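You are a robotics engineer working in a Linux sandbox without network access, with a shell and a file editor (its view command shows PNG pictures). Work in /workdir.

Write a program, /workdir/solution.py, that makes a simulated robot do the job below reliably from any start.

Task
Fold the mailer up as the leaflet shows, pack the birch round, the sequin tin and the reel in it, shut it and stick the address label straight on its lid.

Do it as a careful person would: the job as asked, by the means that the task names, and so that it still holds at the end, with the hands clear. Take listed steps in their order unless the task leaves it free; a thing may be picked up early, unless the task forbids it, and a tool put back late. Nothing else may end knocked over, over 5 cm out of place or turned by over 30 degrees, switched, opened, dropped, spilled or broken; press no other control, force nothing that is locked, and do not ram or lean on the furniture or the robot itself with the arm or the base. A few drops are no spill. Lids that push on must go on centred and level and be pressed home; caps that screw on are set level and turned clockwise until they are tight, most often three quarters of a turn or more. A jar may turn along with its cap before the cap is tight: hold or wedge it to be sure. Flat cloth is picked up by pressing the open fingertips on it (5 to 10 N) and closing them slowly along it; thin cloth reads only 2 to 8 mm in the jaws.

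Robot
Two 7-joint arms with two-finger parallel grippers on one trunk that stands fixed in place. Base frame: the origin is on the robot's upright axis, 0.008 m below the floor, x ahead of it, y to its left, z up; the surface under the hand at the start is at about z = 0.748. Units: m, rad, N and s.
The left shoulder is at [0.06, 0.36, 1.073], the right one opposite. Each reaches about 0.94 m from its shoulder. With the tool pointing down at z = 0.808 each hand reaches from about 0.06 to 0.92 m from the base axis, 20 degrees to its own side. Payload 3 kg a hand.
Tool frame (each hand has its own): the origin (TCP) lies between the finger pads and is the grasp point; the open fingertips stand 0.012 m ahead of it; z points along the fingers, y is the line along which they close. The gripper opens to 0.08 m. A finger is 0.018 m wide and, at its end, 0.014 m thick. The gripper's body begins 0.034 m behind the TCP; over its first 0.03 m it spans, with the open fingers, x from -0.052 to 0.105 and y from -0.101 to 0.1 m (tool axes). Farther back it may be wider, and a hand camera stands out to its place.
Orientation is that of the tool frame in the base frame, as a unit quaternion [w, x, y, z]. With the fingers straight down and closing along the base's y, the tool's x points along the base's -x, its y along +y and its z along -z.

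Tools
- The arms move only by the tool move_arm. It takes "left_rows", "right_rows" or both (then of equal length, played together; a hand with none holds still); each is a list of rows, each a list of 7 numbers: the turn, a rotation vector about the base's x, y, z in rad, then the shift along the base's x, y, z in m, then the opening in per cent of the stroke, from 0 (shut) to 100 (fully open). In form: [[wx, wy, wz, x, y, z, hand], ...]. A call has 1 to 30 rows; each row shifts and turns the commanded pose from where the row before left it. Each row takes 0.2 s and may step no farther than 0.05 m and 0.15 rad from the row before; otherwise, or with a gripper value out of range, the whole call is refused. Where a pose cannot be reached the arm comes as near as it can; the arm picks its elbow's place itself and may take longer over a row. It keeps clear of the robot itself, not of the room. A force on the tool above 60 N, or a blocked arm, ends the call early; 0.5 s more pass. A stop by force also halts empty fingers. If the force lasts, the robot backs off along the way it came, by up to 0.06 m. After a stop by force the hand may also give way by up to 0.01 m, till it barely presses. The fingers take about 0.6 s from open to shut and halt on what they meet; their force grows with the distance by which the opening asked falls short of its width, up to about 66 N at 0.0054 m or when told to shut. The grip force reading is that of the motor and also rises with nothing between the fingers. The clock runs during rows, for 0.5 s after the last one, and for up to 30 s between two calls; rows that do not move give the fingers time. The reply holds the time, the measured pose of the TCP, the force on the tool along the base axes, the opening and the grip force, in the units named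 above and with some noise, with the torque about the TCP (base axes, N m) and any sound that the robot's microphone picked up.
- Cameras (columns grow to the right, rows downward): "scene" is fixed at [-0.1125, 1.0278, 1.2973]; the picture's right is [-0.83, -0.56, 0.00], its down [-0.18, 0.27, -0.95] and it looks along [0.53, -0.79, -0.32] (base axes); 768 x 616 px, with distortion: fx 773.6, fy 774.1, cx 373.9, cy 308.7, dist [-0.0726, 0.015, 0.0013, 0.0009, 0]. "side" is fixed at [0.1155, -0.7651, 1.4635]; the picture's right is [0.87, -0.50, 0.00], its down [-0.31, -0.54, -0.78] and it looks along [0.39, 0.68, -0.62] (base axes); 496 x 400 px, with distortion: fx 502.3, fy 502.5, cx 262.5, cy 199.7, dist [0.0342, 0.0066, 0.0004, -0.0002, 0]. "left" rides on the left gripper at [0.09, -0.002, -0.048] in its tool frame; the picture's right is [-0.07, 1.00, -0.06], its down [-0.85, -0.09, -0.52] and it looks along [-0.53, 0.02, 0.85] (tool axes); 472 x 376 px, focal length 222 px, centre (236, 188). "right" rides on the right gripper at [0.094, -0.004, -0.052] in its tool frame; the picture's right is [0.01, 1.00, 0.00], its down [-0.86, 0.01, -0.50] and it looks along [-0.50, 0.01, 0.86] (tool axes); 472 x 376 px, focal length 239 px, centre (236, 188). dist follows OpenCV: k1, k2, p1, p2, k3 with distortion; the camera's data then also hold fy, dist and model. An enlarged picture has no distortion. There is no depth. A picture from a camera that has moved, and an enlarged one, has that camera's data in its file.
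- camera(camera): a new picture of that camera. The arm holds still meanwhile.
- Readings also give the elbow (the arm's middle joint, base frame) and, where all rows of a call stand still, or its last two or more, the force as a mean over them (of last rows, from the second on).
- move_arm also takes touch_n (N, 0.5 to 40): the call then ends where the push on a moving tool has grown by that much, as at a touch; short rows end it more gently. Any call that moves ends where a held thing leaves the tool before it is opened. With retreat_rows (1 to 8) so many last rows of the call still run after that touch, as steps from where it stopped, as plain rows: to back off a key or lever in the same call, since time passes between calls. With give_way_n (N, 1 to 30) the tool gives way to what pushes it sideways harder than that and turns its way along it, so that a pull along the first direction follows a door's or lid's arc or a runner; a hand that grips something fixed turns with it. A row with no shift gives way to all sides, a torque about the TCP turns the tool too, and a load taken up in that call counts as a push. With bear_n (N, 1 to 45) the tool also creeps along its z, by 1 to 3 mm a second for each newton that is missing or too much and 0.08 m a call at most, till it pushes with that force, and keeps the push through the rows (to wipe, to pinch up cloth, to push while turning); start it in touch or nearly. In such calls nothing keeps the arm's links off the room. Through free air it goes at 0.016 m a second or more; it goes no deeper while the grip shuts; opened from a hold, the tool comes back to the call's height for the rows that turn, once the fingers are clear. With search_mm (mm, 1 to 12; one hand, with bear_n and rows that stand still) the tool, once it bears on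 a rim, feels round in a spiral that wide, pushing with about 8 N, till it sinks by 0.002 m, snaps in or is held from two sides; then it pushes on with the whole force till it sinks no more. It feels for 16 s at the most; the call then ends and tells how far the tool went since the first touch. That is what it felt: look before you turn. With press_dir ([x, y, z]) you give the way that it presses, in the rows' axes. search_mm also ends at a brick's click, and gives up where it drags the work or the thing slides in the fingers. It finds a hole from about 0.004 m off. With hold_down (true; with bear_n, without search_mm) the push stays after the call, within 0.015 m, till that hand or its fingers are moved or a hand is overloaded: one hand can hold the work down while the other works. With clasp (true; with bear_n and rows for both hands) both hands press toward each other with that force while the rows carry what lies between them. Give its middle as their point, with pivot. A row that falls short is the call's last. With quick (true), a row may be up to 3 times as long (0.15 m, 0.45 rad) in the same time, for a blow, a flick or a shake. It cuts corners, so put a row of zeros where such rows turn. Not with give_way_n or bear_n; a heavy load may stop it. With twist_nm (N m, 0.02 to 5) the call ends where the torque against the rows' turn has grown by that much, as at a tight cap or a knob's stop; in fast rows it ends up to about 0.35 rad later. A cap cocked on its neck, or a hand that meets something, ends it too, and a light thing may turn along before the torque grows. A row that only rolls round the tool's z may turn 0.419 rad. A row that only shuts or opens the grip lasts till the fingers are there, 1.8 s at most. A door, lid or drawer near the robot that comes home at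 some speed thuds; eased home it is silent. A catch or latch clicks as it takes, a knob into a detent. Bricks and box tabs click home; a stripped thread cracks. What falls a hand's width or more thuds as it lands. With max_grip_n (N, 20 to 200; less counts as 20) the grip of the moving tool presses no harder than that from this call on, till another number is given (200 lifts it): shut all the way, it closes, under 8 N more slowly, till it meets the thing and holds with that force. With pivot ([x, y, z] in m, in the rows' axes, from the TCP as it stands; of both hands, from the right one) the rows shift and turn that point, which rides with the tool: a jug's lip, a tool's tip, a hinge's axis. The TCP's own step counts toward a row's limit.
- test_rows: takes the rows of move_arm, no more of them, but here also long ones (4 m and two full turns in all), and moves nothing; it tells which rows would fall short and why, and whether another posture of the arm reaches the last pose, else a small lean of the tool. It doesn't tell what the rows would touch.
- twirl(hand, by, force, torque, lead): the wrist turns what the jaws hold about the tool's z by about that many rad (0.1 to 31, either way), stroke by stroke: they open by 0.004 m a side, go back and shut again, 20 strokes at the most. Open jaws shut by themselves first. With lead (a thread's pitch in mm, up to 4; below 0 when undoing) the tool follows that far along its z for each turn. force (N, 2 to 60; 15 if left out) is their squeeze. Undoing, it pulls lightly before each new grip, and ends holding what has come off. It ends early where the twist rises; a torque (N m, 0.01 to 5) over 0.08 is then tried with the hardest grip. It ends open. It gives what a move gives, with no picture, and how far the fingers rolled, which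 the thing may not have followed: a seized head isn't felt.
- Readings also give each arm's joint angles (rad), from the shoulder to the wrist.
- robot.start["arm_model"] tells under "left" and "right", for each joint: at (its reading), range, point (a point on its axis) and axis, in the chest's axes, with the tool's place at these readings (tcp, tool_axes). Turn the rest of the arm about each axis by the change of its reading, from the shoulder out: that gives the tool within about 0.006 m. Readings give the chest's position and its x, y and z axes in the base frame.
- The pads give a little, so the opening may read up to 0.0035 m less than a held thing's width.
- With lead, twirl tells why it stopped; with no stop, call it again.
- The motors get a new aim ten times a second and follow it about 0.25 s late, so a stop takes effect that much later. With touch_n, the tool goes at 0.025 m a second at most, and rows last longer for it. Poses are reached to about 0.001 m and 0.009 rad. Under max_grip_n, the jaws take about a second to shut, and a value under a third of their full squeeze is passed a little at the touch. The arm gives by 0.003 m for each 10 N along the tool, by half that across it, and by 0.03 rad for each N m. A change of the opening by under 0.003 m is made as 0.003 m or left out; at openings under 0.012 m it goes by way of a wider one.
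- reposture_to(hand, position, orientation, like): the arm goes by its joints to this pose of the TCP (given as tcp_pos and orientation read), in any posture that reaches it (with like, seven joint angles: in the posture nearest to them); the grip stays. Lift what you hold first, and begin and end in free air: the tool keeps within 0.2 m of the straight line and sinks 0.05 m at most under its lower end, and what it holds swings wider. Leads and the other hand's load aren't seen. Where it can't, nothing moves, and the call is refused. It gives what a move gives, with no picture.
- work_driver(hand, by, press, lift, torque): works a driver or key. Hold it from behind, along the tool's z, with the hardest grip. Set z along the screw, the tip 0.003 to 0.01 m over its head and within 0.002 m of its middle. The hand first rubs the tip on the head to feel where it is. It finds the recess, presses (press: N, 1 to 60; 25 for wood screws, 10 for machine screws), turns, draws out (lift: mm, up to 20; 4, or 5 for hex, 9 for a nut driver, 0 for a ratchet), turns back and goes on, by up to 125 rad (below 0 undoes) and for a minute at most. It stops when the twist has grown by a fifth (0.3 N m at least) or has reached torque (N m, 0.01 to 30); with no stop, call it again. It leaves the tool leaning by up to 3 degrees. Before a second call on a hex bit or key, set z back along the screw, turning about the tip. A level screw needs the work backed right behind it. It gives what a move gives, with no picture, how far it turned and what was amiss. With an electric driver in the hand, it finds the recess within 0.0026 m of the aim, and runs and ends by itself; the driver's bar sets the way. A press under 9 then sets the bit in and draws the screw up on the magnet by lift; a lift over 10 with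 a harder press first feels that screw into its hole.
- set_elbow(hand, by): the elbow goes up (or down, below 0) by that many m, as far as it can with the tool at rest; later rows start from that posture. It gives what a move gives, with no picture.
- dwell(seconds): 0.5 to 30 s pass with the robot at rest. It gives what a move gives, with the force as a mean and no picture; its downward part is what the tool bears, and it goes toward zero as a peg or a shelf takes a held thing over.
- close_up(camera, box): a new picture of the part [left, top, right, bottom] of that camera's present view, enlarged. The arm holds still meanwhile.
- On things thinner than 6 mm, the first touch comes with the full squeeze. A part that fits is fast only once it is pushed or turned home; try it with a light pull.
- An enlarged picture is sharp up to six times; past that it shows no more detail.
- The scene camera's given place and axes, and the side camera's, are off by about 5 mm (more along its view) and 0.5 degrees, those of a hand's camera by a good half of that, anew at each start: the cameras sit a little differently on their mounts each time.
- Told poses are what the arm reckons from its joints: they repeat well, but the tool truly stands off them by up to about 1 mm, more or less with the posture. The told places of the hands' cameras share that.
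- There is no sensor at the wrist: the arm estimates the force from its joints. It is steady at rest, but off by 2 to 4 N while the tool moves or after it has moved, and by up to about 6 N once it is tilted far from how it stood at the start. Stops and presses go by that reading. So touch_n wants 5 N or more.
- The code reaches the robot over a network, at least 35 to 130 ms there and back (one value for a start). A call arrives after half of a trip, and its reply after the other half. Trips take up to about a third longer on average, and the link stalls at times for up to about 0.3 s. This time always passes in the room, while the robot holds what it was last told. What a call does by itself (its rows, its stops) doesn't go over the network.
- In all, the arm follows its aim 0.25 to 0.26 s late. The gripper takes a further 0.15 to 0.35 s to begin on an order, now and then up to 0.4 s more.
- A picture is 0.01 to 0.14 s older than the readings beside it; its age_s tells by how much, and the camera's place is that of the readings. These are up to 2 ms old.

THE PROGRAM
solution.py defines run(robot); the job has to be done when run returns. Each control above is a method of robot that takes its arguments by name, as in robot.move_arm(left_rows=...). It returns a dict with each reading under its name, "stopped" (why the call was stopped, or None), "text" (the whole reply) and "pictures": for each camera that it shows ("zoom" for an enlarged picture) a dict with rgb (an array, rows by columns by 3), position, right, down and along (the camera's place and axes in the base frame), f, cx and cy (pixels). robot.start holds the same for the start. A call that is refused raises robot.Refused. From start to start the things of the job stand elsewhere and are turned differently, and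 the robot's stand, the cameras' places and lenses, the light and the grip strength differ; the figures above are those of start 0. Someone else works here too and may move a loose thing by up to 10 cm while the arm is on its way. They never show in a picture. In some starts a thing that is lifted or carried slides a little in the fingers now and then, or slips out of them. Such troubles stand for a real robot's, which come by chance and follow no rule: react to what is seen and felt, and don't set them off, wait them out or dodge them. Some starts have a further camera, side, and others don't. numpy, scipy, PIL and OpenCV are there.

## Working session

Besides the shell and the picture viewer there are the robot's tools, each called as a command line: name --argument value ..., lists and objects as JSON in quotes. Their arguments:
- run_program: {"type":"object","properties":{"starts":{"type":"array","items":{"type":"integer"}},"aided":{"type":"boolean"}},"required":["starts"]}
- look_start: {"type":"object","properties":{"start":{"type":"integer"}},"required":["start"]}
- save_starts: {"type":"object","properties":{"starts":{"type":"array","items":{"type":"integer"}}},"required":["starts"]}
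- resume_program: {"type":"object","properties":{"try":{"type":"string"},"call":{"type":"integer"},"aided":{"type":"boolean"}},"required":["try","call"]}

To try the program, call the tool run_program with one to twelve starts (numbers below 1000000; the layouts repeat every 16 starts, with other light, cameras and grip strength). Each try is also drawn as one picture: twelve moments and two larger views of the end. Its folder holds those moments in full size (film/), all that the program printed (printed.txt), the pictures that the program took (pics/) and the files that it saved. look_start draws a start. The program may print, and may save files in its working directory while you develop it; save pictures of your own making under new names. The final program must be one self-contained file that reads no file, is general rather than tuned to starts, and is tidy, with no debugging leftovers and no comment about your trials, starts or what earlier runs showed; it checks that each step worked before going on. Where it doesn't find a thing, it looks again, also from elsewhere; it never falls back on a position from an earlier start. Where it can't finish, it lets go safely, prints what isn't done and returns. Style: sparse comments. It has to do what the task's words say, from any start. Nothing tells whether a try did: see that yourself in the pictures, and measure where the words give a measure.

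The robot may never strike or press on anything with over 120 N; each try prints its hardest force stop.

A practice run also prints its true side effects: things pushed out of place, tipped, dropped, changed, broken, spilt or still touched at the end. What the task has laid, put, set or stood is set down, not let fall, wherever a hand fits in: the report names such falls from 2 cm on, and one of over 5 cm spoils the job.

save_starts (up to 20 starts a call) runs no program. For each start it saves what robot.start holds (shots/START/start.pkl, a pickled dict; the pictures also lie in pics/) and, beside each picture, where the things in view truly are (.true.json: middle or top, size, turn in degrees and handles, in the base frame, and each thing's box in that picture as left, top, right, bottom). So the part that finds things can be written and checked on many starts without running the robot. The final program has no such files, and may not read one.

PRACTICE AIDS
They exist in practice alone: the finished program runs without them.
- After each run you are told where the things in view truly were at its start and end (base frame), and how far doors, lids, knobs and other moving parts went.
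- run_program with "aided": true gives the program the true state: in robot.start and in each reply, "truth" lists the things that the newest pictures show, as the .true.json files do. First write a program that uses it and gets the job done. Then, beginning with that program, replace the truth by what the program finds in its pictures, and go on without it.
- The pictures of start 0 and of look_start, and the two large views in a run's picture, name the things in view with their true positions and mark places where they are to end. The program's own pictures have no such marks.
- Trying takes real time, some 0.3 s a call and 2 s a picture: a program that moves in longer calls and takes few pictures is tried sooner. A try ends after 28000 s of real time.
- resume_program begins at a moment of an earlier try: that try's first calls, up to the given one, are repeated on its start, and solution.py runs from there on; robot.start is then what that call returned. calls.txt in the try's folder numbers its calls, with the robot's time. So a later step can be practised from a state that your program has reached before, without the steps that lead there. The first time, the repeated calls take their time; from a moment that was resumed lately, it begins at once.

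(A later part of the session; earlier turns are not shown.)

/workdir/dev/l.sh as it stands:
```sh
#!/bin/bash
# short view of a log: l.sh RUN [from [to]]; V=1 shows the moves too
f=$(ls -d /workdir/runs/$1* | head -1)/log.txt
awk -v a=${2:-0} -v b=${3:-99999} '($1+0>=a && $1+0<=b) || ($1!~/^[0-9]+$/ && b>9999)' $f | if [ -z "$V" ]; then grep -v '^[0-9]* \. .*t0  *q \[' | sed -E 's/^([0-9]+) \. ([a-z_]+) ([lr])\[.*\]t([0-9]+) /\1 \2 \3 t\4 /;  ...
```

run_program --starts '[131,133,134,142,143,132,135,138,128,130]' --aided true

```text
start 131: the program ran to its end; ended at 1109 s after 477 calls; force stops 0; side effects: none; picture: runs/086_start131/film.png
truly, at the start (base frame, m): mailer middle [0.418, 0.023, 0.743], turned -72.0 degrees; birch round middle [0.579, 0.367, 0.759], turned -135.0 degrees; mailer inside top [0.422, 0.024, 0.745], turned -72.0 degrees; sequin tin middle [0.49, 0.406, 0.759], turned 164.0 degrees; reel middle [0.414, 0.447, 0.758], turned -114.0 degrees; address label middle [0.517, -0.366, 0.817], turned -85.0 degrees; goods board middle [0.508, 0.392, 0.746], turned 68.0 degrees; mailer left lid wing middle [0.564, 0.189, 0.743], turned to 0.0 degrees (shut 90.0, open 0.0); mailer right back ear middle [0.546, -0.065, 0.743], turned to 0.0 degrees (shut 90.0, open 0.0); mailer back wall middle [0.509, 0.052, 0.743], turned to -0.0 degrees (shut 90.0, open 0.0); mailer left back ear middle [0.47, 0.168, 0.743], turned to 0.0 degrees (shut 90.0, open 0.0); mailer right lid wing middle [0.634, -0.025, 0.743], turned to 0.0 degrees (shut 90.0, open 0.0); mailer right outer wall middle [0.459, -0.104, 0.743], turned to 0.0 degrees (shut 90.0, open 0.0); mailer right wall top middle [0.471, -0.14, 0.743], turned to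 0.0 degrees (shut 90.0, open 0.0); mailer left inner wall middle [0.353, 0.22, 0.743], turned to 0.0 degrees (shut 90.0, open 0.0); mailer lid middle [0.599, 0.082, 0.743], turned to -0.0 degrees (shut 90.0, open 0.0)
truly, at the end (base frame, m): mailer middle [0.45, 0.032, 0.743], turned -94.0 degrees; birch round middle [0.433, 0.077, 0.753], turned -134.0 degrees; mailer inside top [0.454, 0.032, 0.745], turned -94.0 degrees; sequin tin middle [0.424, -0.013, 0.753], turned 165.0 degrees; reel middle [0.463, 0.028, 0.752], turned -114.0 degrees; address label middle [0.449, 0.012, 0.812], turned -94.0 degrees; label feeder middle [0.543, -0.364, 0.779], turned -85.0 degrees; goods board middle [0.508, 0.392, 0.746], turned 68.0 degrees; mailer left wall top middle [0.456, 0.127, 0.812], turned to 89.3 degrees (shut 90.0, open 0.0); mailer right wall top middle [0.443, -0.063, 0.813], turned to 88.1 degrees (shut 90.0, open 0.0); mailer left front ear middle [0.422, 0.129, 0.777], turned to 89.5 degrees (shut 90.0, open 0.0); mailer left outer wall middle [0.456, 0.13, 0.778], turned to 89.6 degrees (shut 90.0, open 0.0); mailer right outer wall middle [0.443, -0.066, 0.778], turned to 89.6 degrees (shut 90.0, open 0.0); mailer right front ear middle [0.409, -0.061, 0.777], turned to 89.5 degrees (shut 90.0, open 0.0); mailer left inner wall middle [0.455, 0.123, 0.779], turned to 90.1 degrees (shut 90.0, open 0.0); mailer left lid wing middle [0.456, 0.117, 0.784], turned to 92.7 degrees (shut 90.0, open 0.0)
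truly, parts that move: mailer left lid wing turns from 90 (shut) to 0 (open) degrees: 0 at the start, 0 to 156.5 on the way, 92.7 at the end; mailer right back ear turns from 90 (shut) to 0 (open) degrees: 0 at the start, 0 to 144.9 on the way, 89.6 at the end; mailer back wall turns from 90 (shut) to 0 (open) degrees: -0 at the start, -0 to 92.2 on the way, 90.8 at the end; mailer left back ear turns from 90 (shut) to 0 (open) degrees: 0 at the start, 0 to 143.4 on the way, 89.6 at the end; mailer right lid wing turns from 90 (shut) to 0 (open) degrees: 0 at the start, 0 to 156.7 on the way, 92.6 at the end; mailer right outer wall turns from 90 (shut) to 0 (open) degrees: 0 at the start, 0 to 90.5 on the way, 89.6 at the end; mailer right wall top turns from 90 (shut) to 0 (open) degrees: 0 at the start, 0 to 88.3 on the way, 88.1 at the end; mailer left inner wall turns from 90 (shut) to 0 (open) degrees: 0 at the start, 0 to 130.6 on the way, 90.1 at the end
shutting the lid: the lid does not stay shut

start 133: the program ran to its end; ended at 1205 s after 528 calls; force stops 0; side effects: none; picture: runs/086_start133/film.png
truly, at the start (base frame, m): mailer middle [0.522, 0.213, 0.751], turned -161.0 degrees; birch round middle [0.486, 0.455, 0.766], turned 70.0 degrees; mailer inside top [0.523, 0.209, 0.752], turned -161.0 degrees; sequin tin middle [0.566, 0.461, 0.766], turned 172.0 degrees; reel middle [0.631, 0.481, 0.766], turned 67.0 degrees; address label middle [0.646, -0.224, 0.824], turned -59.0 degrees; mailer right back ear middle [0.436, 0.084, 0.751], turned to 0.0 degrees (shut 90.0, open 0.0); mailer right lid wing middle [0.476, -0.004, 0.751], turned to 0.0 degrees (shut 90.0, open 0.0); mailer back wall middle [0.553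, 0.121, 0.751], turned to -0.0 degrees (shut 90.0, open 0.0); mailer lid middle [0.583, 0.032, 0.751], turned to 0.0 degrees (shut 90.0, open 0.0); goods board middle [0.561, 0.479, 0.753], turned -79.0 degrees; mailer right outer wall middle [0.396, 0.17, 0.751], turned to -0.0 degrees (shut 90.0, open 0.0); mailer right wall top middle [0.36, 0.158, 0.751], turned to -0.0 degrees (shut 90.0, open 0.0); mailer tuck flap middle [0.612, -0.054, 0.751], turned to -0.0 degrees (shut 90.0, open 0.0); mailer right inner wall middle [0.325, 0.146, 0.751], turned to -0.0 degrees (shut 90.0, open 0.0); mailer left lid wing middle [0.69, 0.068, 0.751], turned to 0.0 degrees (shut 90.0, open 0.0)
truly, at the end (base frame, m): mailer middle [0.52, 0.111, 0.751], turned -80.0 degrees; birch round middle [0.494, 0.15, 0.761], turned 74.0 degrees; mailer inside top [0.524, 0.111, 0.752], turned -80.0 degrees; sequin tin middle [0.506, 0.061, 0.76], turned 178.0 degrees; reel middle [0.534, 0.11, 0.76], turned 71.0 degrees; address label middle [0.524, 0.09, 0.819], turned -80.0 degrees; goods board middle [0.561, 0.479, 0.753], turned -79.0 degrees; mailer left wall top middle [0.503, 0.204, 0.82], turned to 88.6 degrees (shut 90.0, open 0.0); mailer left front ear middle [0.47, 0.198, 0.784], turned to 89.5 degrees (shut 90.0, open 0.0); mailer left outer wall middle [0.503, 0.208, 0.785], turned to 89.6 degrees (shut 90.0, open 0.0); mailer right wall top middle [0.536, 0.017, 0.82], turned to 89.0 degrees (shut 90.0, open 0.0); mailer right front ear middle [0.502, 0.011, 0.784], turned to 89.5 degrees (shut 90.0, open 0.0); mailer left lid wing middle [0.506, 0.197, 0.791], turned to 89.6 degrees (shut 90.0, open 0.0); mailer left inner wall middle [0.504, 0.201, 0.786], turned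 to 90.8 degrees (shut 90.0, open 0.0); label feeder middle [0.668, -0.21, 0.787], turned -59.0 degrees; mailer left back ear middle [0.536, 0.21, 0.783], turned to 89.6 degrees (shut 90.0, open 0.0)
truly, parts that move: mailer right back ear turns from 90 (shut) to 0 (open) degrees: 0 at the start, 0 to 145.2 on the way, 89.6 at the end; mailer right lid wing turns from 90 (shut) to 0 (open) degrees: 0 at the start, 0 to 157.2 on the way, 92.5 at the end; mailer back wall turns from 90 (shut) to 0 (open) degrees: -0 at the start, -0 to 92.2 on the way, 91 at the end; mailer lid turns from 90 (shut) to 0 (open) degrees: 0 at the start, -84.6 to 91.3 on the way, 91.2 at the end; mailer right outer wall turns from 90 (shut) to 0 (open) degrees: -0 at the start, -0.2 to 90.4 on the way, 89.6 at the end; mailer right wall top turns from 90 (shut) to 0 (open) degrees: -0 at the start, -0 to 90.3 on the way, 89 at the end; mailer tuck flap turns from 90 (shut) to 0 (open) degrees: -0 at the start, -0 to 122.3 on the way, 88.4 at the end; mailer right inner wall turns from 90 (shut) to 0 (open) degrees: -0 at the start, -0 to 129.5 on the way, 90.4 at the end

start 134: the program ran to its end; ended at 1173 s after 515 calls; force stops 0; side effects: none; picture: runs/086_start134/film.png
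truly, at the start (base frame, m): mailer middle [0.595, -0.121, 0.747], turned -104.0 degrees; birch round middle [0.786, 0.267, 0.763], turned -108.0 degrees; mailer inside top [0.599, -0.122, 0.749], turned -104.0 degrees; sequin tin middle [0.804, 0.346, 0.763], turned 124.0 degrees; reel middle [0.776, 0.152, 0.763], turned -89.0 degrees; address label middle [0.594, -0.47, 0.821], turned -65.0 degrees; mailer right back ear middle [0.657, -0.263, 0.747], turned to 0.0 degrees (shut 90.0, open 0.0); mailer right outer wall middle [0.563, -0.25, 0.747], turned to 0.0 degrees (shut 90.0, open 0.0); mailer right wall top middle [0.553, -0.287, 0.747], turned to 0.0 degrees (shut 90.0, open 0.0); mailer back wall middle [0.688, -0.145, 0.747], turned to -0.0 degrees (shut 90.0, open 0.0); mailer right inner wall middle [0.544, -0.323, 0.747], turned to 0.0 degrees (shut 90.0, open 0.0); mailer right front ear middle [0.473, -0.217, 0.747], turned to -0.0 degrees (shut 90.0, open 0.0); mailer right lid wing middle [0.753, -0.278, 0.747], turned to 0.0 degrees (shut 90.0, open 0.0); mailer front wall middle [0.502, -0.098, 0.747], turned to 0.0 degrees (shut 90.0, open 0.0); mailer lid middle [0.78, -0.168, 0.747], turned to -0.0 degrees (shut 90.0, open 0.0); mailer left inner wall middle [0.646, 0.08, 0.747], turned to 0.0 degrees (shut 90.0, open 0.0)
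truly, at the end (base frame, m): mailer middle [0.531, -0.027, 0.747], turned -99.0 degrees; birch round middle [0.517, 0.019, 0.757], turned -147.0 degrees; mailer inside top [0.535, -0.028, 0.749], turned -99.0 degrees; sequin tin middle [0.5, -0.069, 0.757], turned 119.0 degrees; reel middle [0.545, -0.035, 0.757], turned -94.0 degrees; address label middle [0.526, -0.048, 0.816], turned -100.0 degrees; label feeder middle [0.618, -0.459, 0.783], turned -65.0 degrees; mailer right wall top middle [0.515, -0.121, 0.816], turned to 88.0 degrees (shut 90.0, open 0.0); mailer left wall top middle [0.547, 0.067, 0.816], turned to 88.0 degrees (shut 90.0, open 0.0); mailer left front ear middle [0.513, 0.072, 0.781], turned to 89.5 degrees (shut 90.0, open 0.0); mailer right front ear middle [0.481, -0.115, 0.781], turned to 89.5 degrees (shut 90.0, open 0.0); mailer right outer wall middle [0.515, -0.124, 0.782], turned to 89.6 degrees (shut 90.0, open 0.0); mailer right inner wall middle [0.516, -0.117, 0.783], turned to 91.4 degrees (shut 90.0, open 0.0); mailer right lid wing middle [0.518, -0.112, 0.788], turned to 92.2 degrees (shut 90.0, open 0.0); mailer left outer wall middle [0.547, 0.07, 0.782], turned to 89.6 degrees (shut 90.0, open 0.0); mailer left inner wall middle [0.546, 0.063, 0.783], turned to 91.4 degrees (shut 90.0, open 0.0)
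truly, parts that move: mailer right back ear turns from 90 (shut) to 0 (open) degrees: 0 at the start, 0 to 143.7 on the way, 89.6 at the end; mailer right outer wall turns from 90 (shut) to 0 (open) degrees: 0 at the start, -0.2 to 90.5 on the way, 89.6 at the end; mailer right wall top turns from 90 (shut) to 0 (open) degrees: 0 at the start, 0 to 88.3 on the way, 88 at the end; mailer back wall turns from 90 (shut) to 0 (open) degrees: -0 at the start, -0.2 to 92.2 on the way, 91.1 at the end; mailer right inner wall turns from 90 (shut) to 0 (open) degrees: 0 at the start, 0 to 133.9 on the way, 91.4 at the end; mailer right front ear turns from 90 (shut) to 0 (open) degrees: -0 at the start, -55 to 148.2 on the way, 89.5 at the end; mailer right lid wing turns from 90 (shut) to 0 (open) degrees: 0 at the start, 0 to 156.2 on the way, 92.2 at the end; mailer front wall turns from 90 (shut) to 0 (open) degrees: 0 at the start, 0 to 154 on the way, 89.2 at the end
creasing the front ear: the arm cannot bend it far enough

start 142: the program ran to its end; ended at 891 s after 369 calls; force stops 0; side effects: none; picture: runs/086_start142/film.png
truly, at the start (base frame, m): mailer middle [0.52, 0.005, 0.734], turned -56.0 degrees; birch round middle [0.539, 0.375, 0.749], turned -55.0 degrees; mailer inside top [0.523, 0.007, 0.735], turned -56.0 degrees; sequin tin middle [0.596, 0.394, 0.749], turned 178.0 degrees; reel middle [0.451, 0.315, 0.749], turned 38.0 degrees; address label middle [0.511, -0.43, 0.807], turned -84.0 degrees; mailer right outer wall middle [0.594, -0.105, 0.734], turned to 0.0 degrees (shut 90.0, open 0.0); mailer right wall top middle [0.615, -0.137, 0.734], turned to 0.0 degrees (shut 90.0, open 0.0); mailer right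 front ear middle [0.509, -0.15, 0.734], turned to -0.0 degrees (shut 90.0, open 0.0); mailer right inner wall middle [0.636, -0.168, 0.734], turned to 0.0 degrees (shut 90.0, open 0.0); mailer right back ear middle [0.666, -0.044, 0.734], turned to 0.0 degrees (shut 90.0, open 0.0); mailer left inner wall middle [0.404, 0.178, 0.734], turned to 0.0 degrees (shut 90.0, open 0.0); mailer front wall middle [0.44, -0.048, 0.734], turned to 0.0 degrees (shut 90.0, open 0.0); mailer left wall top middle [0.424, 0.147, 0.734], turned to 0.0 degrees (shut 90.0, open 0.0); goods board middle [0.537, 0.356, 0.737], turned -49.0 degrees; mailer back wall middle [0.599, 0.059, 0.734], turned to -0.0 degrees (shut 90.0, open 0.0)
truly, at the end (base frame, m): mailer middle [0.471, 0.023, 0.746], turned -75.0 degrees; birch round middle [0.539, 0.375, 0.749], turned -55.0 degrees; mailer inside top [0.475, 0.025, 0.746], turned -75.0 degrees; sequin tin middle [0.596, 0.394, 0.749], turned 178.0 degrees; reel middle [0.451, 0.315, 0.749], turned 38.0 degrees; address label middle [0.511, -0.43, 0.807], turned -84.0 degrees; mailer left inner wall middle [0.424, 0.216, 0.77], turned to 43.9 degrees (shut 90.0, open 0.0); mailer right inner wall middle [0.526, -0.155, 0.781], turned to 64.0 degrees (shut 90.0, open 0.0); goods board middle [0.537, 0.356, 0.737], turned -49.0 degrees; label feeder middle [0.537, -0.428, 0.77], turned -84.0 degrees; mailer left wall top middle [0.426, 0.188, 0.746], turned to 0.6 degrees (shut 90.0, open 0.0); mailer right wall top middle [0.516, -0.141, 0.75], turned to 0.1 degrees (shut 90.0, open 0.0); mailer right front ear middle [0.47, -0.077, 0.785], turned to 86.0 degrees (shut 90.0, open 0.0); mailer right outer wall middle [0.506, -0.105,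 0.748], turned to 3.6 degrees (shut 90.0, open 0.0); mailer left outer wall middle [0.436, 0.152, 0.746], turned to 0.2 degrees (shut 90.0, open 0.0); mailer left front ear middle [0.42, 0.11, 0.785], turned to 86.7 degrees (shut 90.0, open 0.0)
truly, parts that move: mailer right outer wall turns from 90 (shut) to 0 (open) degrees: 0 at the start, 0 to 9.6 on the way, 3.6 at the end; mailer right wall top turns from 90 (shut) to 0 (open) degrees: 0 at the start, -0.8 to 12.9 on the way, 0.1 at the end; mailer right front ear turns from 90 (shut) to 0 (open) degrees: -0 at the start, -51.7 to 146.1 on the way, 86 at the end; mailer right inner wall turns from 90 (shut) to 0 (open) degrees: 0 at the start, 0 to 116.9 on the way, 64 at the end; mailer right back ear turns from 90 (shut) to 0 (open) degrees: 0 at the start, 0 to 143.6 on the way, 84.8 at the end; mailer left inner wall turns from 90 (shut) to 0 (open) degrees: 0 at the start, 0 to 80.5 on the way, 43.9 at the end; mailer front wall turns from 90 (shut) to 0 (open) degrees: 0 at the start, 0 to 153 on the way, 89.9 at the end; mailer left wall top turns from 90 (shut) to 0 (open) degrees: 0 at the start, -0.2 to 12.8 on the way, 0.6 at the end
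locking the first side wall: the mailer does not look as expected
locking the first side wall: the mailer does not look as expected
locking the first side wall: it found no way there; nothing moved
locking the first side wall: the mailer does not look as expected
Gave up at locking the first side wall. Not done: fold the mailer, pack the goods, shut the lid, stick the label on.

start 143: the program ran to its end; ended at 1062 s after 467 calls; force stops 0; side effects: none; picture: runs/086_start143/film.png
truly, at the start (base frame, m): mailer middle [0.535, 0.011, 0.737], turned -101.0 degrees; birch round middle [0.753, 0.504, 0.753], turned 36.0 degrees; mailer inside top [0.539, 0.01, 0.738], turned -101.0 degrees; sequin tin middle [0.683, 0.457, 0.753], turned -76.0 degrees; reel middle [0.652, 0.407, 0.752], turned 69.0 degrees; address label middle [0.629, -0.325, 0.81], turned -79.0 degrees; mailer right back ear middle [0.605, -0.127, 0.737], turned to 0.0 degrees (shut 90.0, open 0.0); mailer right lid wing middle [0.701, -0.135, 0.737], turned to 0.0 degrees (shut 90.0, open 0.0); label feeder middle [0.655, -0.321, 0.773], turned -79.0 degrees; mailer right outer wall middle [0.51, -0.12, 0.737], turned to 0.0 degrees (shut 90.0, open 0.0); mailer right wall top middle [0.503, -0.157, 0.737], turned to 0.0 degrees (shut 90.0, open 0.0); mailer back wall middle [0.629, -0.007, 0.737], turned to -0.0 degrees (shut 90.0, open 0.0); mailer lid middle [0.722, -0.024, 0.737], turned to -0.0 degrees (shut 90.0, open 0.0); mailer right inner wall middle [0.496, -0.193, 0.737], turned to 0.0 degrees (shut 90.0, open 0.0); mailer left inner wall middle [0.573, 0.216, 0.737], turned to 0.0 degrees (shut 90.0, open 0.0); mailer tuck flap middle [0.811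, -0.041, 0.737], turned to -0.0 degrees (shut 90.0, open 0.0)
truly, at the end (base frame, m): mailer middle [0.497, 0.01, 0.737], turned -84.0 degrees; birch round middle [0.471, 0.051, 0.747], turned 37.0 degrees; mailer inside top [0.501, 0.011, 0.738], turned -84.0 degrees; sequin tin middle [0.477, -0.036, 0.747], turned -99.0 degrees; reel middle [0.512, 0.011, 0.746], turned 70.0 degrees; address label middle [0.499, -0.01, 0.805], turned -85.0 degrees; mailer left wall top middle [0.487, 0.105, 0.806], turned to 89.1 degrees (shut 90.0, open 0.0); mailer right wall top middle [0.506, -0.084, 0.806], turned to 88.3 degrees (shut 90.0, open 0.0); mailer left front ear middle [0.453, 0.101, 0.77], turned to 89.5 degrees (shut 90.0, open 0.0); mailer left outer wall middle [0.487, 0.108, 0.771], turned to 89.6 degrees (shut 90.0, open 0.0); mailer right front ear middle [0.472, -0.088, 0.77], turned to 89.5 degrees (shut 90.0, open 0.0); mailer left inner wall middle [0.487, 0.101, 0.772], turned to 90.3 degrees (shut 90.0, open 0.0); label feeder middle [0.655, -0.321, 0.773], turned -79.0 degrees; mailer left lid wing middle [0.489, 0.096, 0.778], turned to 92.3 degrees (shut 90.0, open 0.0); mailer right outer wall middle [0.507, -0.088, 0.771], turned to 89.6 degrees (shut 90.0, open 0.0); mailer left back ear middle [0.52, 0.108, 0.769], turned to 89.6 degrees (shut 90.0, open 0.0)
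truly, parts that move: mailer right back ear turns from 90 (shut) to 0 (open) degrees: 0 at the start, 0 to 144.4 on the way, 89.6 at the end; mailer right lid wing turns from 90 (shut) to 0 (open) degrees: 0 at the start, 0 to 157.2 on the way, 93.2 at the end; mailer right outer wall turns from 90 (shut) to 0 (open) degrees: 0 at the start, 0 to 90.5 on the way, 89.6 at the end; mailer right wall top turns from 90 (shut) to 0 (open) degrees: 0 at the start, 0 to 88.4 on the way, 88.3 at the end; mailer back wall turns from 90 (shut) to 0 (open) degrees: -0 at the start, -0.3 to 92.2 on the way, 91 at the end; mailer lid turns from 90 (shut) to 0 (open) degrees: -0 at the start, -82.8 to 91.5 on the way, 91.2 at the end; mailer right inner wall turns from 90 (shut) to 0 (open) degrees: 0 at the start, 0 to 132.4 on the way, 91.1 at the end; mailer left inner wall turns from 90 (shut) to 0 (open) degrees: 0 at the start, 0 to 133.7 on the way, 90.3 at the end

start 132: the program ran to its end; ended at 1184 s after 525 calls; force stops 0; side effects: none; picture: runs/086_start132/film.png
truly, at the start (base frame, m): mailer middle [0.448, -0.058, 0.734], turned -92.0 degrees; birch round middle [0.649, 0.358, 0.749], turned -47.0 degrees; mailer inside top [0.452, -0.058, 0.736], turned -92.0 degrees; sequin tin middle [0.57, 0.342, 0.75], turned -123.0 degrees; reel middle [0.507, 0.307, 0.75], turned 167.0 degrees; address label middle [0.462, -0.363, 0.808], turned -97.0 degrees; mailer left inner wall middle [0.455, 0.15, 0.734], turned to 0.0 degrees (shut 90.0, open 0.0); goods board middle [0.588, 0.319, 0.737], turned 117.0 degrees; mailer right lid wing middle [0.635, -0.177, 0.734], turned to 0.0 degrees (shut 90.0, open 0.0); mailer left wall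 top middle [0.454, 0.113, 0.734], turned to 0.0 degrees (shut 90.0, open 0.0); mailer right back ear middle [0.538, -0.183, 0.734], turned to 0.0 degrees (shut 90.0, open 0.0); mailer left outer wall middle [0.452, 0.075, 0.734], turned to 0.0 degrees (shut 90.0, open 0.0); mailer lid middle [0.638, -0.064, 0.734], turned to -0.0 degrees (shut 90.0, open 0.0); mailer left back ear middle [0.547, 0.062, 0.734], turned to 0.0 degrees (shut 90.0, open 0.0); mailer tuck flap middle [0.729, -0.067, 0.734], turned to -0.0 degrees (shut 90.0, open 0.0); label feeder middle [0.487, -0.367, 0.77], turned -97.0 degrees
truly, at the end (base frame, m): mailer middle [0.48, 0.002, 0.734], turned -89.0 degrees; birch round middle [0.458, 0.043, 0.744], turned -47.0 degrees; mailer inside top [0.484, 0.002, 0.736], turned -89.0 degrees; sequin tin middle [0.456, -0.045, 0.744], turned -123.0 degrees; reel middle [0.495, -0.001, 0.745], turned 168.0 degrees; address label middle [0.48, -0.017, 0.803], turned -90.0 degrees; label feeder middle [0.487, -0.367, 0.77], turned -97.0 degrees; goods board middle [0.588, 0.319, 0.737], turned 117.0 degrees; mailer left wall top middle [0.478, 0.097, 0.804], turned to 88.5 degrees (shut 90.0, open 0.0); mailer right wall top middle [0.481, -0.093, 0.804], turned to 87.9 degrees (shut 90.0, open 0.0); mailer left front ear middle [0.444, 0.097, 0.768], turned to 89.5 degrees (shut 90.0, open 0.0); mailer left outer wall middle [0.478, 0.101, 0.769], turned to 89.6 degrees (shut 90.0, open 0.0); mailer right front ear middle [0.447, -0.093, 0.768], turned to 89.5 degrees (shut 90.0, open 0.0); mailer left inner wall middle [0.478, 0.093, 0.77], turned to 90.9 degrees (shut 90.0, open 0.0); mailer right outer wall middle [0.481, -0.096, 0.769],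 turned to 89.6 degrees (shut 90.0, open 0.0); mailer left lid wing middle [0.48, 0.088, 0.775], turned to 92.6 degrees (shut 90.0, open 0.0)
truly, parts that move: mailer left inner wall turns from 90 (shut) to 0 (open) degrees: 0 at the start, 0 to 127.6 on the way, 90.9 at the end; mailer right lid wing turns from 90 (shut) to 0 (open) degrees: 0 at the start, 0 to 155.8 on the way, 92.3 at the end; mailer left wall top turns from 90 (shut) to 0 (open) degrees: 0 at the start, -0.1 to 89.7 on the way, 88.5 at the end; mailer right back ear turns from 90 (shut) to 0 (open) degrees: 0 at the start, 0 to 143.7 on the way, 89.6 at the end; mailer left outer wall turns from 90 (shut) to 0 (open) degrees: 0 at the start, 0 to 90.4 on the way, 89.6 at the end; mailer lid turns from 90 (shut) to 0 (open) degrees: -0 at the start, -71.8 to 91.5 on the way, 91.4 at the end; mailer left back ear turns from 90 (shut) to 0 (open) degrees: 0 at the start, 0 to 144.6 on the way, 89.6 at the end; mailer tuck flap turns from 90 (shut) to 0 (open) degrees: -0 at the start, -0 to 111.6 on the way, 88.3 at the end
locking the first side wall: the mailer does not look as expected

start 135: the program ran to its end; ended at 1125 s after 489 calls; force stops 0; side effects: none; picture: runs/086_start135/film.png
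truly, at the start (base frame, m): mailer middle [0.497, -0.277, 0.736], turned -68.0 degrees; birch round middle [0.638, 0.214, 0.751], turned -86.0 degrees; mailer inside top [0.501, -0.275, 0.737], turned -68.0 degrees; sequin tin middle [0.464, 0.173, 0.752], turned -57.0 degrees; reel middle [0.557, 0.194, 0.752], turned 77.0 degrees; address label middle [0.413, -0.544, 0.81], turned -115.0 degrees; goods board middle [0.572, 0.185, 0.739], turned 100.0 degrees; mailer left inner wall middle [0.42, -0.083, 0.736], turned to 0.0 degrees (shut 90.0, open 0.0); mailer left lid wing middle [0.633, -0.102, 0.736], turned to 0.0 degrees (shut 90.0, open 0.0); mailer left back ear middle [0.54, -0.128, 0.736], turned to 0.0 degrees (shut 90.0, open 0.0); mailer left wall top middle [0.434, -0.118, 0.736], turned to 0.0 degrees (shut 90.0, open 0.0); mailer left outer wall middle [0.448, -0.153, 0.736], turned to 0.0 degrees (shut 90.0, open 0.0); label feeder middle [0.437, -0.555, 0.772], turned -115.0 degrees; mailer right wall top middle [0.56, -0.436, 0.736], turned to 0.0 degrees (shut 90.0, open 0.0); mailer right outer wall middle [0.546, -0.401, 0.736], turned to 0.0 degrees (shut 90.0, open 0.0); mailer right inner wall middle [0.573, -0.47, 0.736], turned to 0.0 degrees (shut 90.0, open 0.0)
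truly, at the end (base frame, m): mailer middle [0.469, -0.016, 0.736], turned -94.0 degrees; birch round middle [0.451, 0.028, 0.745], turned -70.0 degrees; mailer inside top [0.473, -0.017, 0.737], turned -94.0 degrees; sequin tin middle [0.442, -0.061, 0.745], turned -42.0 degrees; reel middle [0.484, -0.02, 0.746], turned 94.0 degrees; address label middle [0.469, -0.037, 0.804], turned -95.0 degrees; label feeder middle [0.437, -0.555, 0.772], turned -115.0 degrees; mailer right wall top middle [0.462, -0.111, 0.805], turned to 89.3 degrees (shut 90.0, open 0.0); mailer left wall top middle [0.477, 0.079, 0.805], turned to 88.0 degrees (shut 90.0, open 0.0); mailer left front ear middle [0.443, 0.081, 0.769], turned to 89.5 degrees (shut 90.0, open 0.0); goods board middle [0.572, 0.185, 0.739], turned 100.0 degrees; mailer left outer wall middle [0.477, 0.082, 0.771], turned to 89.6 degrees (shut 90.0, open 0.0); mailer right outer wall middle [0.462, -0.115, 0.771], turned to 89.6 degrees (shut 90.0, open 0.0); mailer right front ear middle [0.428, -0.109, 0.769], turned to 89.5 degrees (shut 90.0, open 0.0); mailer left inner wall middle [0.476, 0.075, 0.771], turned to 91.4 degrees (shut 90.0, open 0.0); mailer right inner wall middle [0.463, -0.107, 0.771], turned to 90.1 degrees (shut 90.0, open 0.0)
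truly, parts that move: mailer left inner wall turns from 90 (shut) to 0 (open) degrees: 0 at the start, 0 to 132.3 on the way, 91.4 at the end; mailer left lid wing turns from 90 (shut) to 0 (open) degrees: 0 at the start, 0 to 156.4 on the way, 92.7 at the end; mailer left back ear turns from 90 (shut) to 0 (open) degrees: 0 at the start, 0 to 145.3 on the way, 89.6 at the end; mailer left wall top turns from 90 (shut) to 0 (open) degrees: 0 at the start, -0.2 to 89.7 on the way, 88 at the end; mailer left outer wall turns from 90 (shut) to 0 (open) degrees: 0 at the start, 0 to 90.5 on the way, 89.6 at the end; mailer right wall top turns from 90 (shut) to 0 (open) degrees: 0 at the start, 0 to 89.5 on the way, 89.3 at the end; mailer right outer wall turns from 90 (shut) to 0 (open) degrees: 0 at the start, 0 to 90.5 on the way, 89.6 at the end; mailer right inner wall turns from 90 (shut) to 0 (open) degrees: 0 at the start, 0 to 130.5 on the way, 90.1 at the end

start 138: the program ran to its end; ended at 1027 s after 431 calls; force stops 0; side effects: none; picture: runs/086_start138/film.png
truly, at the start (base frame, m): mailer middle [0.479, -0.068, 0.743], turned -87.0 degrees; birch round middle [0.449, 0.339, 0.758], turned 166.0 degrees; mailer inside top [0.483, -0.068, 0.745], turned -87.0 degrees; sequin tin middle [0.525, 0.308, 0.758], turned 34.0 degrees; reel middle [0.572, 0.235, 0.759], turned 80.0 degrees; address label middle [0.481, -0.391, 0.817], turned -106.0 degrees; mailer right back ear middle [0.58, -0.185, 0.743], turned to 0.0 degrees (shut 90.0, open 0.0); goods board middle [0.512, 0.303, 0.746], turned -132.0 degrees; mailer right outer wall middle [0.486, -0.201, 0.743], turned to 0.0 degrees (shut 90.0, open 0.0); mailer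 right lid wing middle [0.676, -0.169, 0.743], turned to 0.0 degrees (shut 90.0, open 0.0); mailer back wall middle [0.575, -0.062, 0.743], turned to -0.0 degrees (shut 90.0, open 0.0); mailer right wall top middle [0.489, -0.238, 0.743], turned to 0.0 degrees (shut 90.0, open 0.0); mailer right inner wall middle [0.491, -0.276, 0.743], turned to 0.0 degrees (shut 90.0, open 0.0); mailer lid middle [0.669, -0.057, 0.743], turned to 0.0 degrees (shut 90.0, open 0.0); label feeder middle [0.506, -0.399, 0.779], turned -106.0 degrees; mailer right front ear middle [0.391, -0.196, 0.743], turned to -0.0 degrees (shut 90.0, open 0.0)
truly, at the end (base frame, m): mailer middle [0.439, -0.002, 0.743], turned -88.0 degrees; birch round middle [0.417, 0.04, 0.752], turned 173.0 degrees; mailer inside top [0.443, -0.002, 0.745], turned -88.0 degrees; sequin tin middle [0.419, -0.048, 0.753], turned 41.0 degrees; reel middle [0.454, -0.005, 0.753], turned 86.0 degrees; address label middle [0.481, -0.391, 0.817], turned -106.0 degrees; label feeder middle [0.506, -0.399, 0.779], turned -106.0 degrees; goods board middle [0.512, 0.303, 0.746], turned -132.0 degrees; mailer left lid wing middle [0.463, 0.085, 0.869], turned to 92.5 degrees (shut 90.0, open 0.0); mailer right lid wing middle [0.47, -0.087, 0.869], turned to 91.4 degrees (shut 90.0, open 0.0); mailer left wall top middle [0.435, 0.093, 0.812], turned to 89.4 degrees (shut 90.0, open 0.0); mailer right wall top middle [0.443, -0.097, 0.812], turned to 87.9 degrees (shut 90.0, open 0.0); mailer left outer wall middle [0.435, 0.097, 0.778], turned to 89.6 degrees (shut 90.0, open 0.0); mailer left front ear middle [0.401, 0.092, 0.776], turned to 89.6 degrees (shut 90.0, open 0.0); mailer left inner wall middle [0.435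, 0.09, 0.778], turned to 90.0 degrees (shut 90.0, open 0.0); mailer left back ear middle [0.468, 0.095, 0.776], turned to 89.6 degrees (shut 90.0, open 0.0)
truly, parts that move: mailer right back ear turns from 90 (shut) to 0 (open) degrees: 0 at the start, 0 to 143.9 on the way, 89.6 at the end; mailer right outer wall turns from 90 (shut) to 0 (open) degrees: 0 at the start, 0 to 90.4 on the way, 89.6 at the end; mailer right lid wing turns from 90 (shut) to 0 (open) degrees: 0 at the start, 0 to 156.6 on the way, 91.4 at the end; mailer back wall turns from 90 (shut) to 0 (open) degrees: -0 at the start, -0 to 92.2 on the way, 91 at the end; mailer right wall top turns from 90 (shut) to 0 (open) degrees: 0 at the start, 0 to 88.1 on the way, 87.9 at the end; mailer right inner wall turns from 90 (shut) to 0 (open) degrees: 0 at the start, 0 to 130.6 on the way, 91.5 at the end; mailer lid turns from 90 (shut) to 0 (open) degrees: 0 at the start, -83.3 to 35.2 on the way, 6.2 at the end; mailer right front ear turns from 90 (shut) to 0 (open) degrees: -0 at the start, -58.5 to 146.2 on the way, 89.5 at the end
shutting the lid: the lid jams
shutting the lid: the mailer does not look as expected
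shutting the lid: the mailer does not look as expected
shutting the lid: the mailer does not look as expected
Gave up at shutting the lid. Not done: shut the lid, stick the label on.

start 128: the program ran to its end; ended at 1180 s after 519 calls; force stops 0; side effects: none; picture: runs/086_start128/film.png
truly, at the start (base frame, m): mailer middle [0.575, -0.023, 0.749], turned 170.0 degrees; birch round middle [0.485, 0.205, 0.765], turned 154.0 degrees; mailer inside top [0.574, -0.027, 0.751], turned 170.0 degrees; sequin tin middle [0.51, 0.287, 0.766], turned -8.0 degrees; reel middle [0.557, 0.351, 0.765], turned -3.0 degrees; address label middle [0.499, -0.47, 0.823], turned -100.0 degrees; mailer back wall middle [0.558, -0.118, 0.749], turned to -0.0 degrees (shut 90.0, open 0.0); mailer lid middle [0.542, -0.211, 0.749], turned to 0.0 degrees (shut 90.0, open 0.0); mailer right lid wing middle [0.431, -0.192, 0.749], turned to 0.0 degrees (shut 90.0, open 0.0); mailer right back ear middle [0.438, -0.095, 0.749], turned to 0.0 degrees (shut 90.0, open 0.0); goods board middle [0.529, 0.282, 0.753], turned -21.0 degrees; mailer tuck flap middle [0.526, -0.3, 0.749], turned to -0.0 degrees (shut 90.0, open 0.0); mailer right outer wall middle [0.444, 0.0, 0.749], turned to -0.0 degrees (shut 90.0, open 0.0); mailer left lid wing middle [0.653, -0.231, 0.749], turned to 0.0 degrees (shut 90.0, open 0.0); mailer left back ear middle [0.679, -0.138, 0.749], turned to 0.0 degrees (shut 90.0, open 0.0); mailer right wall top middle [0.407, 0.006, 0.749], turned to 0.0 degrees (shut 90.0, open 0.0)
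truly, at the end (base frame, m): mailer middle [0.489, 0.013, 0.749], turned -90.0 degrees; birch round middle [0.466, 0.056, 0.759], turned 130.0 degrees; mailer inside top [0.493, 0.013, 0.751], turned -90.0 degrees; sequin tin middle [0.465, -0.033, 0.76], turned -17.0 degrees; reel middle [0.506, 0.01, 0.759], turned 2.0 degrees; address label middle [0.491, -0.009, 0.818], turned -90.0 degrees; goods board middle [0.529, 0.282, 0.753], turned -21.0 degrees; label feeder middle [0.525, -0.474, 0.785], turned -100.0 degrees; mailer left wall top middle [0.488, 0.108, 0.819], turned to 88.8 degrees (shut 90.0, open 0.0); mailer right wall top middle [0.489, -0.083, 0.819], turned to 88.2 degrees (shut 90.0, open 0.0); mailer left front ear middle [0.454, 0.108, 0.783], turned to 89.5 degrees (shut 90.0, open 0.0); mailer left outer wall middle [0.488, 0.111, 0.784], turned to 89.6 degrees (shut 90.0, open 0.0); mailer right front ear middle [0.455, -0.083, 0.783], turned to 89.5 degrees (shut 90.0, open 0.0); mailer left inner wall middle [0.488, 0.104, 0.785], turned to 90.6 degrees (shut 90.0, open 0.0); mailer right outer wall middle [0.489, -0.086, 0.784], turned to 89.6 degrees (shut 90.0, open 0.0); mailer left lid wing middle [0.489, 0.099, 0.79], turned to 92.1 degrees (shut 90.0, open 0.0)
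truly, parts that move: mailer back wall turns from 90 (shut) to 0 (open) degrees: -0 at the start, -0 to 92.2 on the way, 91 at the end; mailer lid turns from 90 (shut) to 0 (open) degrees: 0 at the start, -82.6 to 91.5 on the way, 91.2 at the end; mailer right lid wing turns from 90 (shut) to 0 (open) degrees: 0 at the start, 0 to 157.2 on the way, 93.2 at the end; mailer right back ear turns from 90 (shut) to 0 (open) degrees: 0 at the start, 0 to 144.8 on the way, 89.6 at the end; mailer tuck flap turns from 90 (shut) to 0 (open) degrees: -0 at the start, -0 to 110.7 on the way, 88.4 at the end; mailer right outer wall turns from 90 (shut) to 0 (open) degrees: -0 at the start, -0.1 to 90.5 on the way, 89.6 at the end; mailer left lid wing turns from 90 (shut) to 0 (open) degrees: 0 at the start, 0 to 155.8 on the way, 92.1 at the end; mailer left back ear turns from 90 (shut) to 0 (open) degrees: 0 at the start, 0 to 143.6 on the way, 89.6 at the end
creasing the front ear: the arm cannot bend it far enough
shutting the lid: the lid does not stay shut

start 130: the program ran to its end; ended at 1060 s after 470 calls; force stops 0; side effects: none; picture: runs/086_start130/film.png
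truly, at the start (base frame, m): mailer middle [0.483, -0.074, 0.75], turned -136.0 degrees; birch round middle [0.478, 0.324, 0.765], turned 5.0 degrees; mailer inside top [0.485, -0.077, 0.751], turned -136.0 degrees; sequin tin middle [0.575, 0.279, 0.765], turned -75.0 degrees; reel middle [0.651, 0.294, 0.766], turned 84.0 degrees; address label middle [0.453, -0.46, 0.823], turned -82.0 degrees; goods board middle [0.567, 0.285, 0.753], turned -101.0 degrees; mailer right back ear middle [0.461, -0.227, 0.75], turned to 0.0 degrees (shut 90.0, open 0.0); mailer right lid wing middle [0.535, -0.29, 0.75], turned to 0.0 degrees (shut 90.0, open 0.0); mailer right outer wall middle [0.387, -0.167, 0.75], turned to 0.0 degrees (shut 90.0, open 0.0); mailer back wall middle [0.55, -0.143, 0.75], turned to -0.0 degrees (shut 90.0, open 0.0); mailer right wall top middle [0.36, -0.193, 0.75], turned to 0.0 degrees (shut 90.0, open 0.0); mailer lid middle [0.616, -0.21, 0.75], turned to 0.0 degrees (shut 90.0, open 0.0); mailer right inner wall middle [0.334, -0.219, 0.75], turned to 0.0 degrees (shut 90.0, open 0.0); mailer left inner wall middle [0.632, 0.071, 0.75], turned to 0.0 degrees (shut 90.0, open 0.0); label feeder middle [0.479, -0.457, 0.786], turned -82.0 degrees
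truly, at the end (base frame, m): mailer middle [0.47, -0.001, 0.75], turned -95.0 degrees; birch round middle [0.454, 0.043, 0.759], turned 5.0 degrees; mailer inside top [0.474, -0.001, 0.751], turned -95.0 degrees; sequin tin middle [0.442, -0.044, 0.759], turned -74.0 degrees; reel middle [0.484, -0.005, 0.76], turned 84.0 degrees; address label middle [0.469, -0.021, 0.818], turned -95.0 degrees; label feeder middle [0.479, -0.457, 0.786], turned -82.0 degrees; goods board middle [0.567, 0.285, 0.753], turned -101.0 degrees; mailer left wall top middle [0.478, 0.094, 0.819], turned to 88.0 degrees (shut 90.0, open 0.0); mailer right wall top middle [0.461, -0.096, 0.819], turned to 89.5 degrees (shut 90.0, open 0.0); mailer left front ear middle [0.444, 0.097, 0.783], turned to 89.5 degrees (shut 90.0, open 0.0); mailer left outer wall middle [0.478, 0.097, 0.785], turned to 89.6 degrees (shut 90.0, open 0.0); mailer right outer wall middle [0.461, -0.099, 0.785], turned to 89.6 degrees (shut 90.0, open 0.0); mailer right front ear middle [0.427, -0.093, 0.783], turned to 89.5 degrees (shut 90.0, open 0.0); mailer left inner wall middle [0.478, 0.09, 0.785], turned to 91.4 degrees (shut 90.0, open 0.0); mailer left lid wing middle [0.478, 0.085, 0.791], turned to 92.5 degrees (shut 90.0, open 0.0)
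truly, parts that move: mailer right back ear turns from 90 (shut) to 0 (open) degrees: 0 at the start, 0 to 144 on the way, 89.6 at the end; mailer right lid wing turns from 90 (shut) to 0 (open) degrees: 0 at the start, 0 to 156.2 on the way, 92.2 at the end; mailer right outer wall turns from 90 (shut) to 0 (open) degrees: 0 at the start, 0 to 90.5 on the way, 89.6 at the end; mailer back wall turns from 90 (shut) to 0 (open) degrees: -0 at the start, -0 to 92.2 on the way, 91 at the end; mailer right wall top turns from 90 (shut) to 0 (open) degrees: 0 at the start, 0 to 90.8 on the way, 89.5 at the end; mailer lid turns from 90 (shut) to 0 (open) degrees: 0 at the start, -79.5 to 91.5 on the way, 91.2 at the end; mailer right inner wall turns from 90 (shut) to 0 (open) degrees: 0 at the start, 0 to 130.2 on the way, 89.9 at the end; mailer left inner wall turns from 90 (shut) to 0 (open) degrees: 0 at the start, 0 to 130 on the way, 91.4 at the end
```

```bash
cd /workdir; for r in runs/086_start*; do n=$(grep -m1 "== shutting" $r/log.txt | cut -d' ' -f1); [ -z "$n" ] && continue; echo "$r"; V=1 dev/l.sh $(basename $r) $n $((n+45)) | grep -E " bear | wedge | shut | squeeze " | head -9 | sed -n '1p;3,5p;8p' | cut -c1-110; done
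```

```text
runs/086_start128
427 . bear r[100.7 -1.5 68.9] F[1 -6 38] w71.8 M[491 12 -90]t0
433 . shut l[-9.9 -32.2 147.6] F[0 2 2] w79.9 M[491 12 -90]t0 L=40 TF=64
434 . squeeze l[-9.8 -21.1 116.6] F[1 -2 3] w45.6 M[492 12 -90]t0 L=52 TF=111
435 . squeeze l[-9.6 -32.2 93.8] F[0 -1 3] w48.6 M[492 12 -90]t0 L=67 TF=104
runs/086_start130
379 . bear l[-100.3 -1.7 70.2] F[1 -6 39] w72.0 M[470 -2 -95]t0
385 . shut r[10. -33.4 148. ] F[0 1 2] w80.0 M[471 -2 -95]t0 L=41 TF=63
386 . squeeze r[9.7 -22.7 115.9] F[0 0 3] w45.8 M[471 -2 -96]t0 L=52 TF=108
387 . squeeze r[9.6 -31.7 93.8] F[-1 1 2] w48.9 M[471 -2 -96]t0 L=66 TF=104
390 . wedge r[10.4 -57.1 69. ] F[0 1 1] w79.4 M[471 -2 -96]t0 L=91 TF=88
runs/086_start131
385 . bear r[99.9 -1.5 70.2] F[-2 -6 38] w71.7 M[451 32 -95]t0
390 . shut l[-9.9 -33.5 149.1] F[-2 -1 4] w79.5 M[451 32 -94]t0 L=40 TF=63
391 . squeeze l[-10.1 -21.3 116.9] F[0 0 2] w45.9 M[451 33 -94]t0 L=49 TF=113
392 . squeeze l[-10. -32.1 94.6] F[2 0 1] w47.4 M[451 33 -94]t0 L=64 TF=108
395 . wedge l[-10.8 -56.6 68.8] F[-1 0 2] w80.1 M[451 33 -94]t0 L=91 TF=88
runs/086_start132
432 . bear r[100.6 -1.6 70. ] F[1 -3 36] w72.6 M[481 0 -90]t0
439 . shut l[-9.9 -32. 149.2] F[0 2 2] w79.8 M[481 1 -90]t0 L=39 TF=64
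440 . squeeze l[-9.8 -21.6 116.8] F[0 -1 3] w46.2 M[481 1 -90]t0 L=50 TF=112
441 . squeeze l[-10. -31.7 93.7] F[0 1 4] w47.1 M[482 1 -90]t0 L=65
444 . wedge l[-10.2 -55.9 69.4] F[-1 1 1] w79.5 M[482 1 -90]t0 L=91 TF=88
runs/086_start133
436 . bear r[99.6 0.5 71. ] F[-3 -5 38] w72.2 M[535 109 -85]t0
443 . shut l[-9.7 -33.5 149.8] F[-2 1 3] w80.0 M[531 109 -83]t0 L=38 TF=64 RLW=95
444 . squeeze l[-10. -20.2 116.7] F[-1 3 -1] w45.8 M[528 110 -82]t0 L=46 TF=122 RLW=92
445 . squeeze l[-9.1 -31.9 94.3] F[-2 1 2] w48.8 M[528 110 -82]t0 L=63 TF=117
448 . wedge l[-9.4 -56.4 70.2] F[0 1 3] w79.8 M[526 111 -80]t0 L=91 TF=89
runs/086_start134
424 . bear l[-101.2 -1.2 69.3] F[-1 -8 38] w72.2 M[530 -29 -100]t0
429 . shut r[10. -31.7 148.9] F[-1 1 2] w79.8 M[530 -29 -100]t0 L=40 TF=64
430 . squeeze r[10.7 -20.6 116.7] F[1 -3 3] w46.0 M[530 -29 -100]t0 L=52 TF=113
431 . squeeze r[10.6 -31.4 94.6] F[-1 -4 2] w48.9 M[530 -29 -100]t0 L=66 TF=106
434 . wedge r[11.5 -55.1 69.5] F[0 -2 3] w79.8 M[530 -29 -100]t0 L=91 TF=88
runs/086_start135
397 . bear l[-101.3 -1.2 69.7] F[3 -8 37] w71.6 M[471 -17 -95]t0
403 . shut r[9.5 -33.3 148.2] F[1 2 0] w79.9 M[471 -17 -95]t0 L=40 TF=63
404 . squeeze r[9.4 -20.7 117.2] F[-1 -3 4] w44.5 M[471 -17 -95]t0 L=50 TF=114
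405 . squeeze r[10. -31.6 94.3] F[0 -5 1] w48.8 M[471 -17 -95]t0 L=64 TF=108
408 . wedge r[9.2 -56.9 68.8] F[1 -3 4] w79.9 M[471 -17 -95]t0 L=92 TF=88
runs/086_start138
386 . bear r[99.8 -1.6 70. ] F[1 -8 37] w71.7 M[452 -9 -95]t0
391 . shut l[-7.6 -29.6 162. ] F[-4 -5 31] w80.3 M[444 -4 -90]t0 L=35 TF=55
runs/086_start143
376 . bear r[100.9 -1.8 70.4] F[2 -12 39] w71.6 M[501 9 -85]t0
381 . shut l[-8.7 -32.8 149.8] F[2 2 8] w79.4 M[502 9 -85]t0 L=40 TF=64 RLW=100
382 . squeeze l[-9.1 -19.2 115.4] F[2 4 2] w45.4 M[501 10 -84]t0 L=49 TF=119 RLW=93 stopped in row 12 (left ha
383 . squeeze l[-9.3 -19.5 115.7] F[5 6 0] w45.4 M[501 10 -84]t0
386 . shut l[-10. -55.8 81.2] F[1 2 5] w79.9 M[501 10 -84]t0 L=82 TF=97
```

```bash
cd /workdir && for r in runs/086_start*; do n=$(grep -m1 "== locking the first" $r/log.txt | cut -d' ' -f1); [ -z "$n" ] && continue; echo "$r"; V=1 dev/l.sh $(basename $r) $n $((n+50)) | grep -B1 -A2 -m1 -E " bear " | sed '3d' | cut -c1-120; done
```

```text
runs/086_start128
258 . first_side r[87.9 69.4 114.6] F[1 2 0] w2.7 M[492 -124 -75]t0 BW=91 L=-53
259 . bear r[87.5 69.5 114.2] F[2 0 40] w2.7 M[492 -124 -75]t0
261 . rise l[-62.4 -62.3 127.2] F[1 -1 0] w29.7 M[491 -124 -74]t0
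runs/086_start130
219 . first_side l[-88. 70.3 115.7] F[-2 5 0] w2.7 M[468 -1 -89]t0 BW=91 L=-50
220 . bear l[-87.5 70.1 115.2] F[-7 5 40] w2.7 M[468 -1 -90]t0
222 . rise r[60. -62.3 127.7] F[1 1 0] w29.8 M[468 -1 -90]t0
runs/086_start131
225 . first_side r[87.3 69.3 115.8] F[-2 4 0] w2.7 M[470 2 -90]t0 BW=92 L=-53
226 . bear r[86.6 69.8 114.6] F[2 7 36] w2.7 M[469 2 -90]t0
228 . rise l[-60.8 -62.8 128.1] F[0 1 1] w29.7 M[469 2 -89]t0
runs/086_start132
227 . first_side r[86.9 70.3 115.9] F[3 6 3] w3.0 M[447 -20 -90]t0 BW=78 L=-29
228 . bear r[87.1 70.2 95.8] F[3 14 15] w3.0 M[447 -20 -91]t0 BW=48 L=20
230 . rise l[-62.4 -63. 128.4] F[-1 2 0] w30.0 M[436 -16 -92]t3
runs/086_start133
272 . first_side l[-87.7 69.8 115.9] F[-2 5 1] w2.8 M[507 140 -90]t1 L=-54
273 . bear l[-86.6 70.1 114.6] F[-4 6 38] w2.8 M[507 140 -90]t0
275 . rise r[61.1 -61.3 129.7] F[-1 0 1] w29.8 M[505 139 -90]t0
runs/086_start134
256 . first_side r[87.8 70.1 115.7] F[0 4 0] w2.7 M[517 -70 -95]t1 BW=92 L=-54 RLW=90
257 . bear r[87.8 70.3 114.6] F[6 5 40] w2.7 M[517 -70 -95]t0
259 . rise l[-61.4 -60.1 128.7] F[0 1 0] w29.6 M[517 -70 -95]t0
runs/086_start135
227 . first_side r[87. 69.4 115.5] F[0 2 0] w2.7 M[487 -160 -75]t0 BW=91 L=-52
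228 . bear r[86.6 70.5 114.8] F[2 2 40] w2.7 M[487 -160 -75]t0
230 . rise l[-62. -61.6 128.2] F[1 0 0] w29.7 M[487 -160 -75]t0
runs/086_start138
226 . first_side r[87.1 70.3 116. ] F[2 3 0] w2.7 M[399 -10 -95]t0 BW=92 L=-53
227 . bear r[86.1 70.5 115.3] F[7 6 37] w2.7 M[399 -10 -95]t0
229 . rise l[-62. -61.7 128.9] F[-1 1 0] w29.7 M[398 -10 -94]t0
runs/086_start142
224 . first_side l[-87.5 70.2 115.4] F[0 3 1] w2.7 M[456 20 -89]t0 BW=92 L=-53
225 . bear l[-87.4 71.5 111.7] F[-8 7 38] w3.0 M[456 20 -89]t0
227 . rise r[60.4 -61.8 128.2] F[0 -1 -1] w30.0 M[449 17 -89]t0 L=-62
runs/086_start143
217 . first_side r[87.6 71. 115.4] F[2 2 2] w2.7 M[468 -1 -90]t0 BW=92 L=-53
218 . bear r[87.2 70.8 114.9] F[8 3 39] w2.7 M[467 -1 -91]t0
220 . rise l[-61.5 -61.1 131.5] F[1 0 1] w29.7 M[467 0 -90]t0
```

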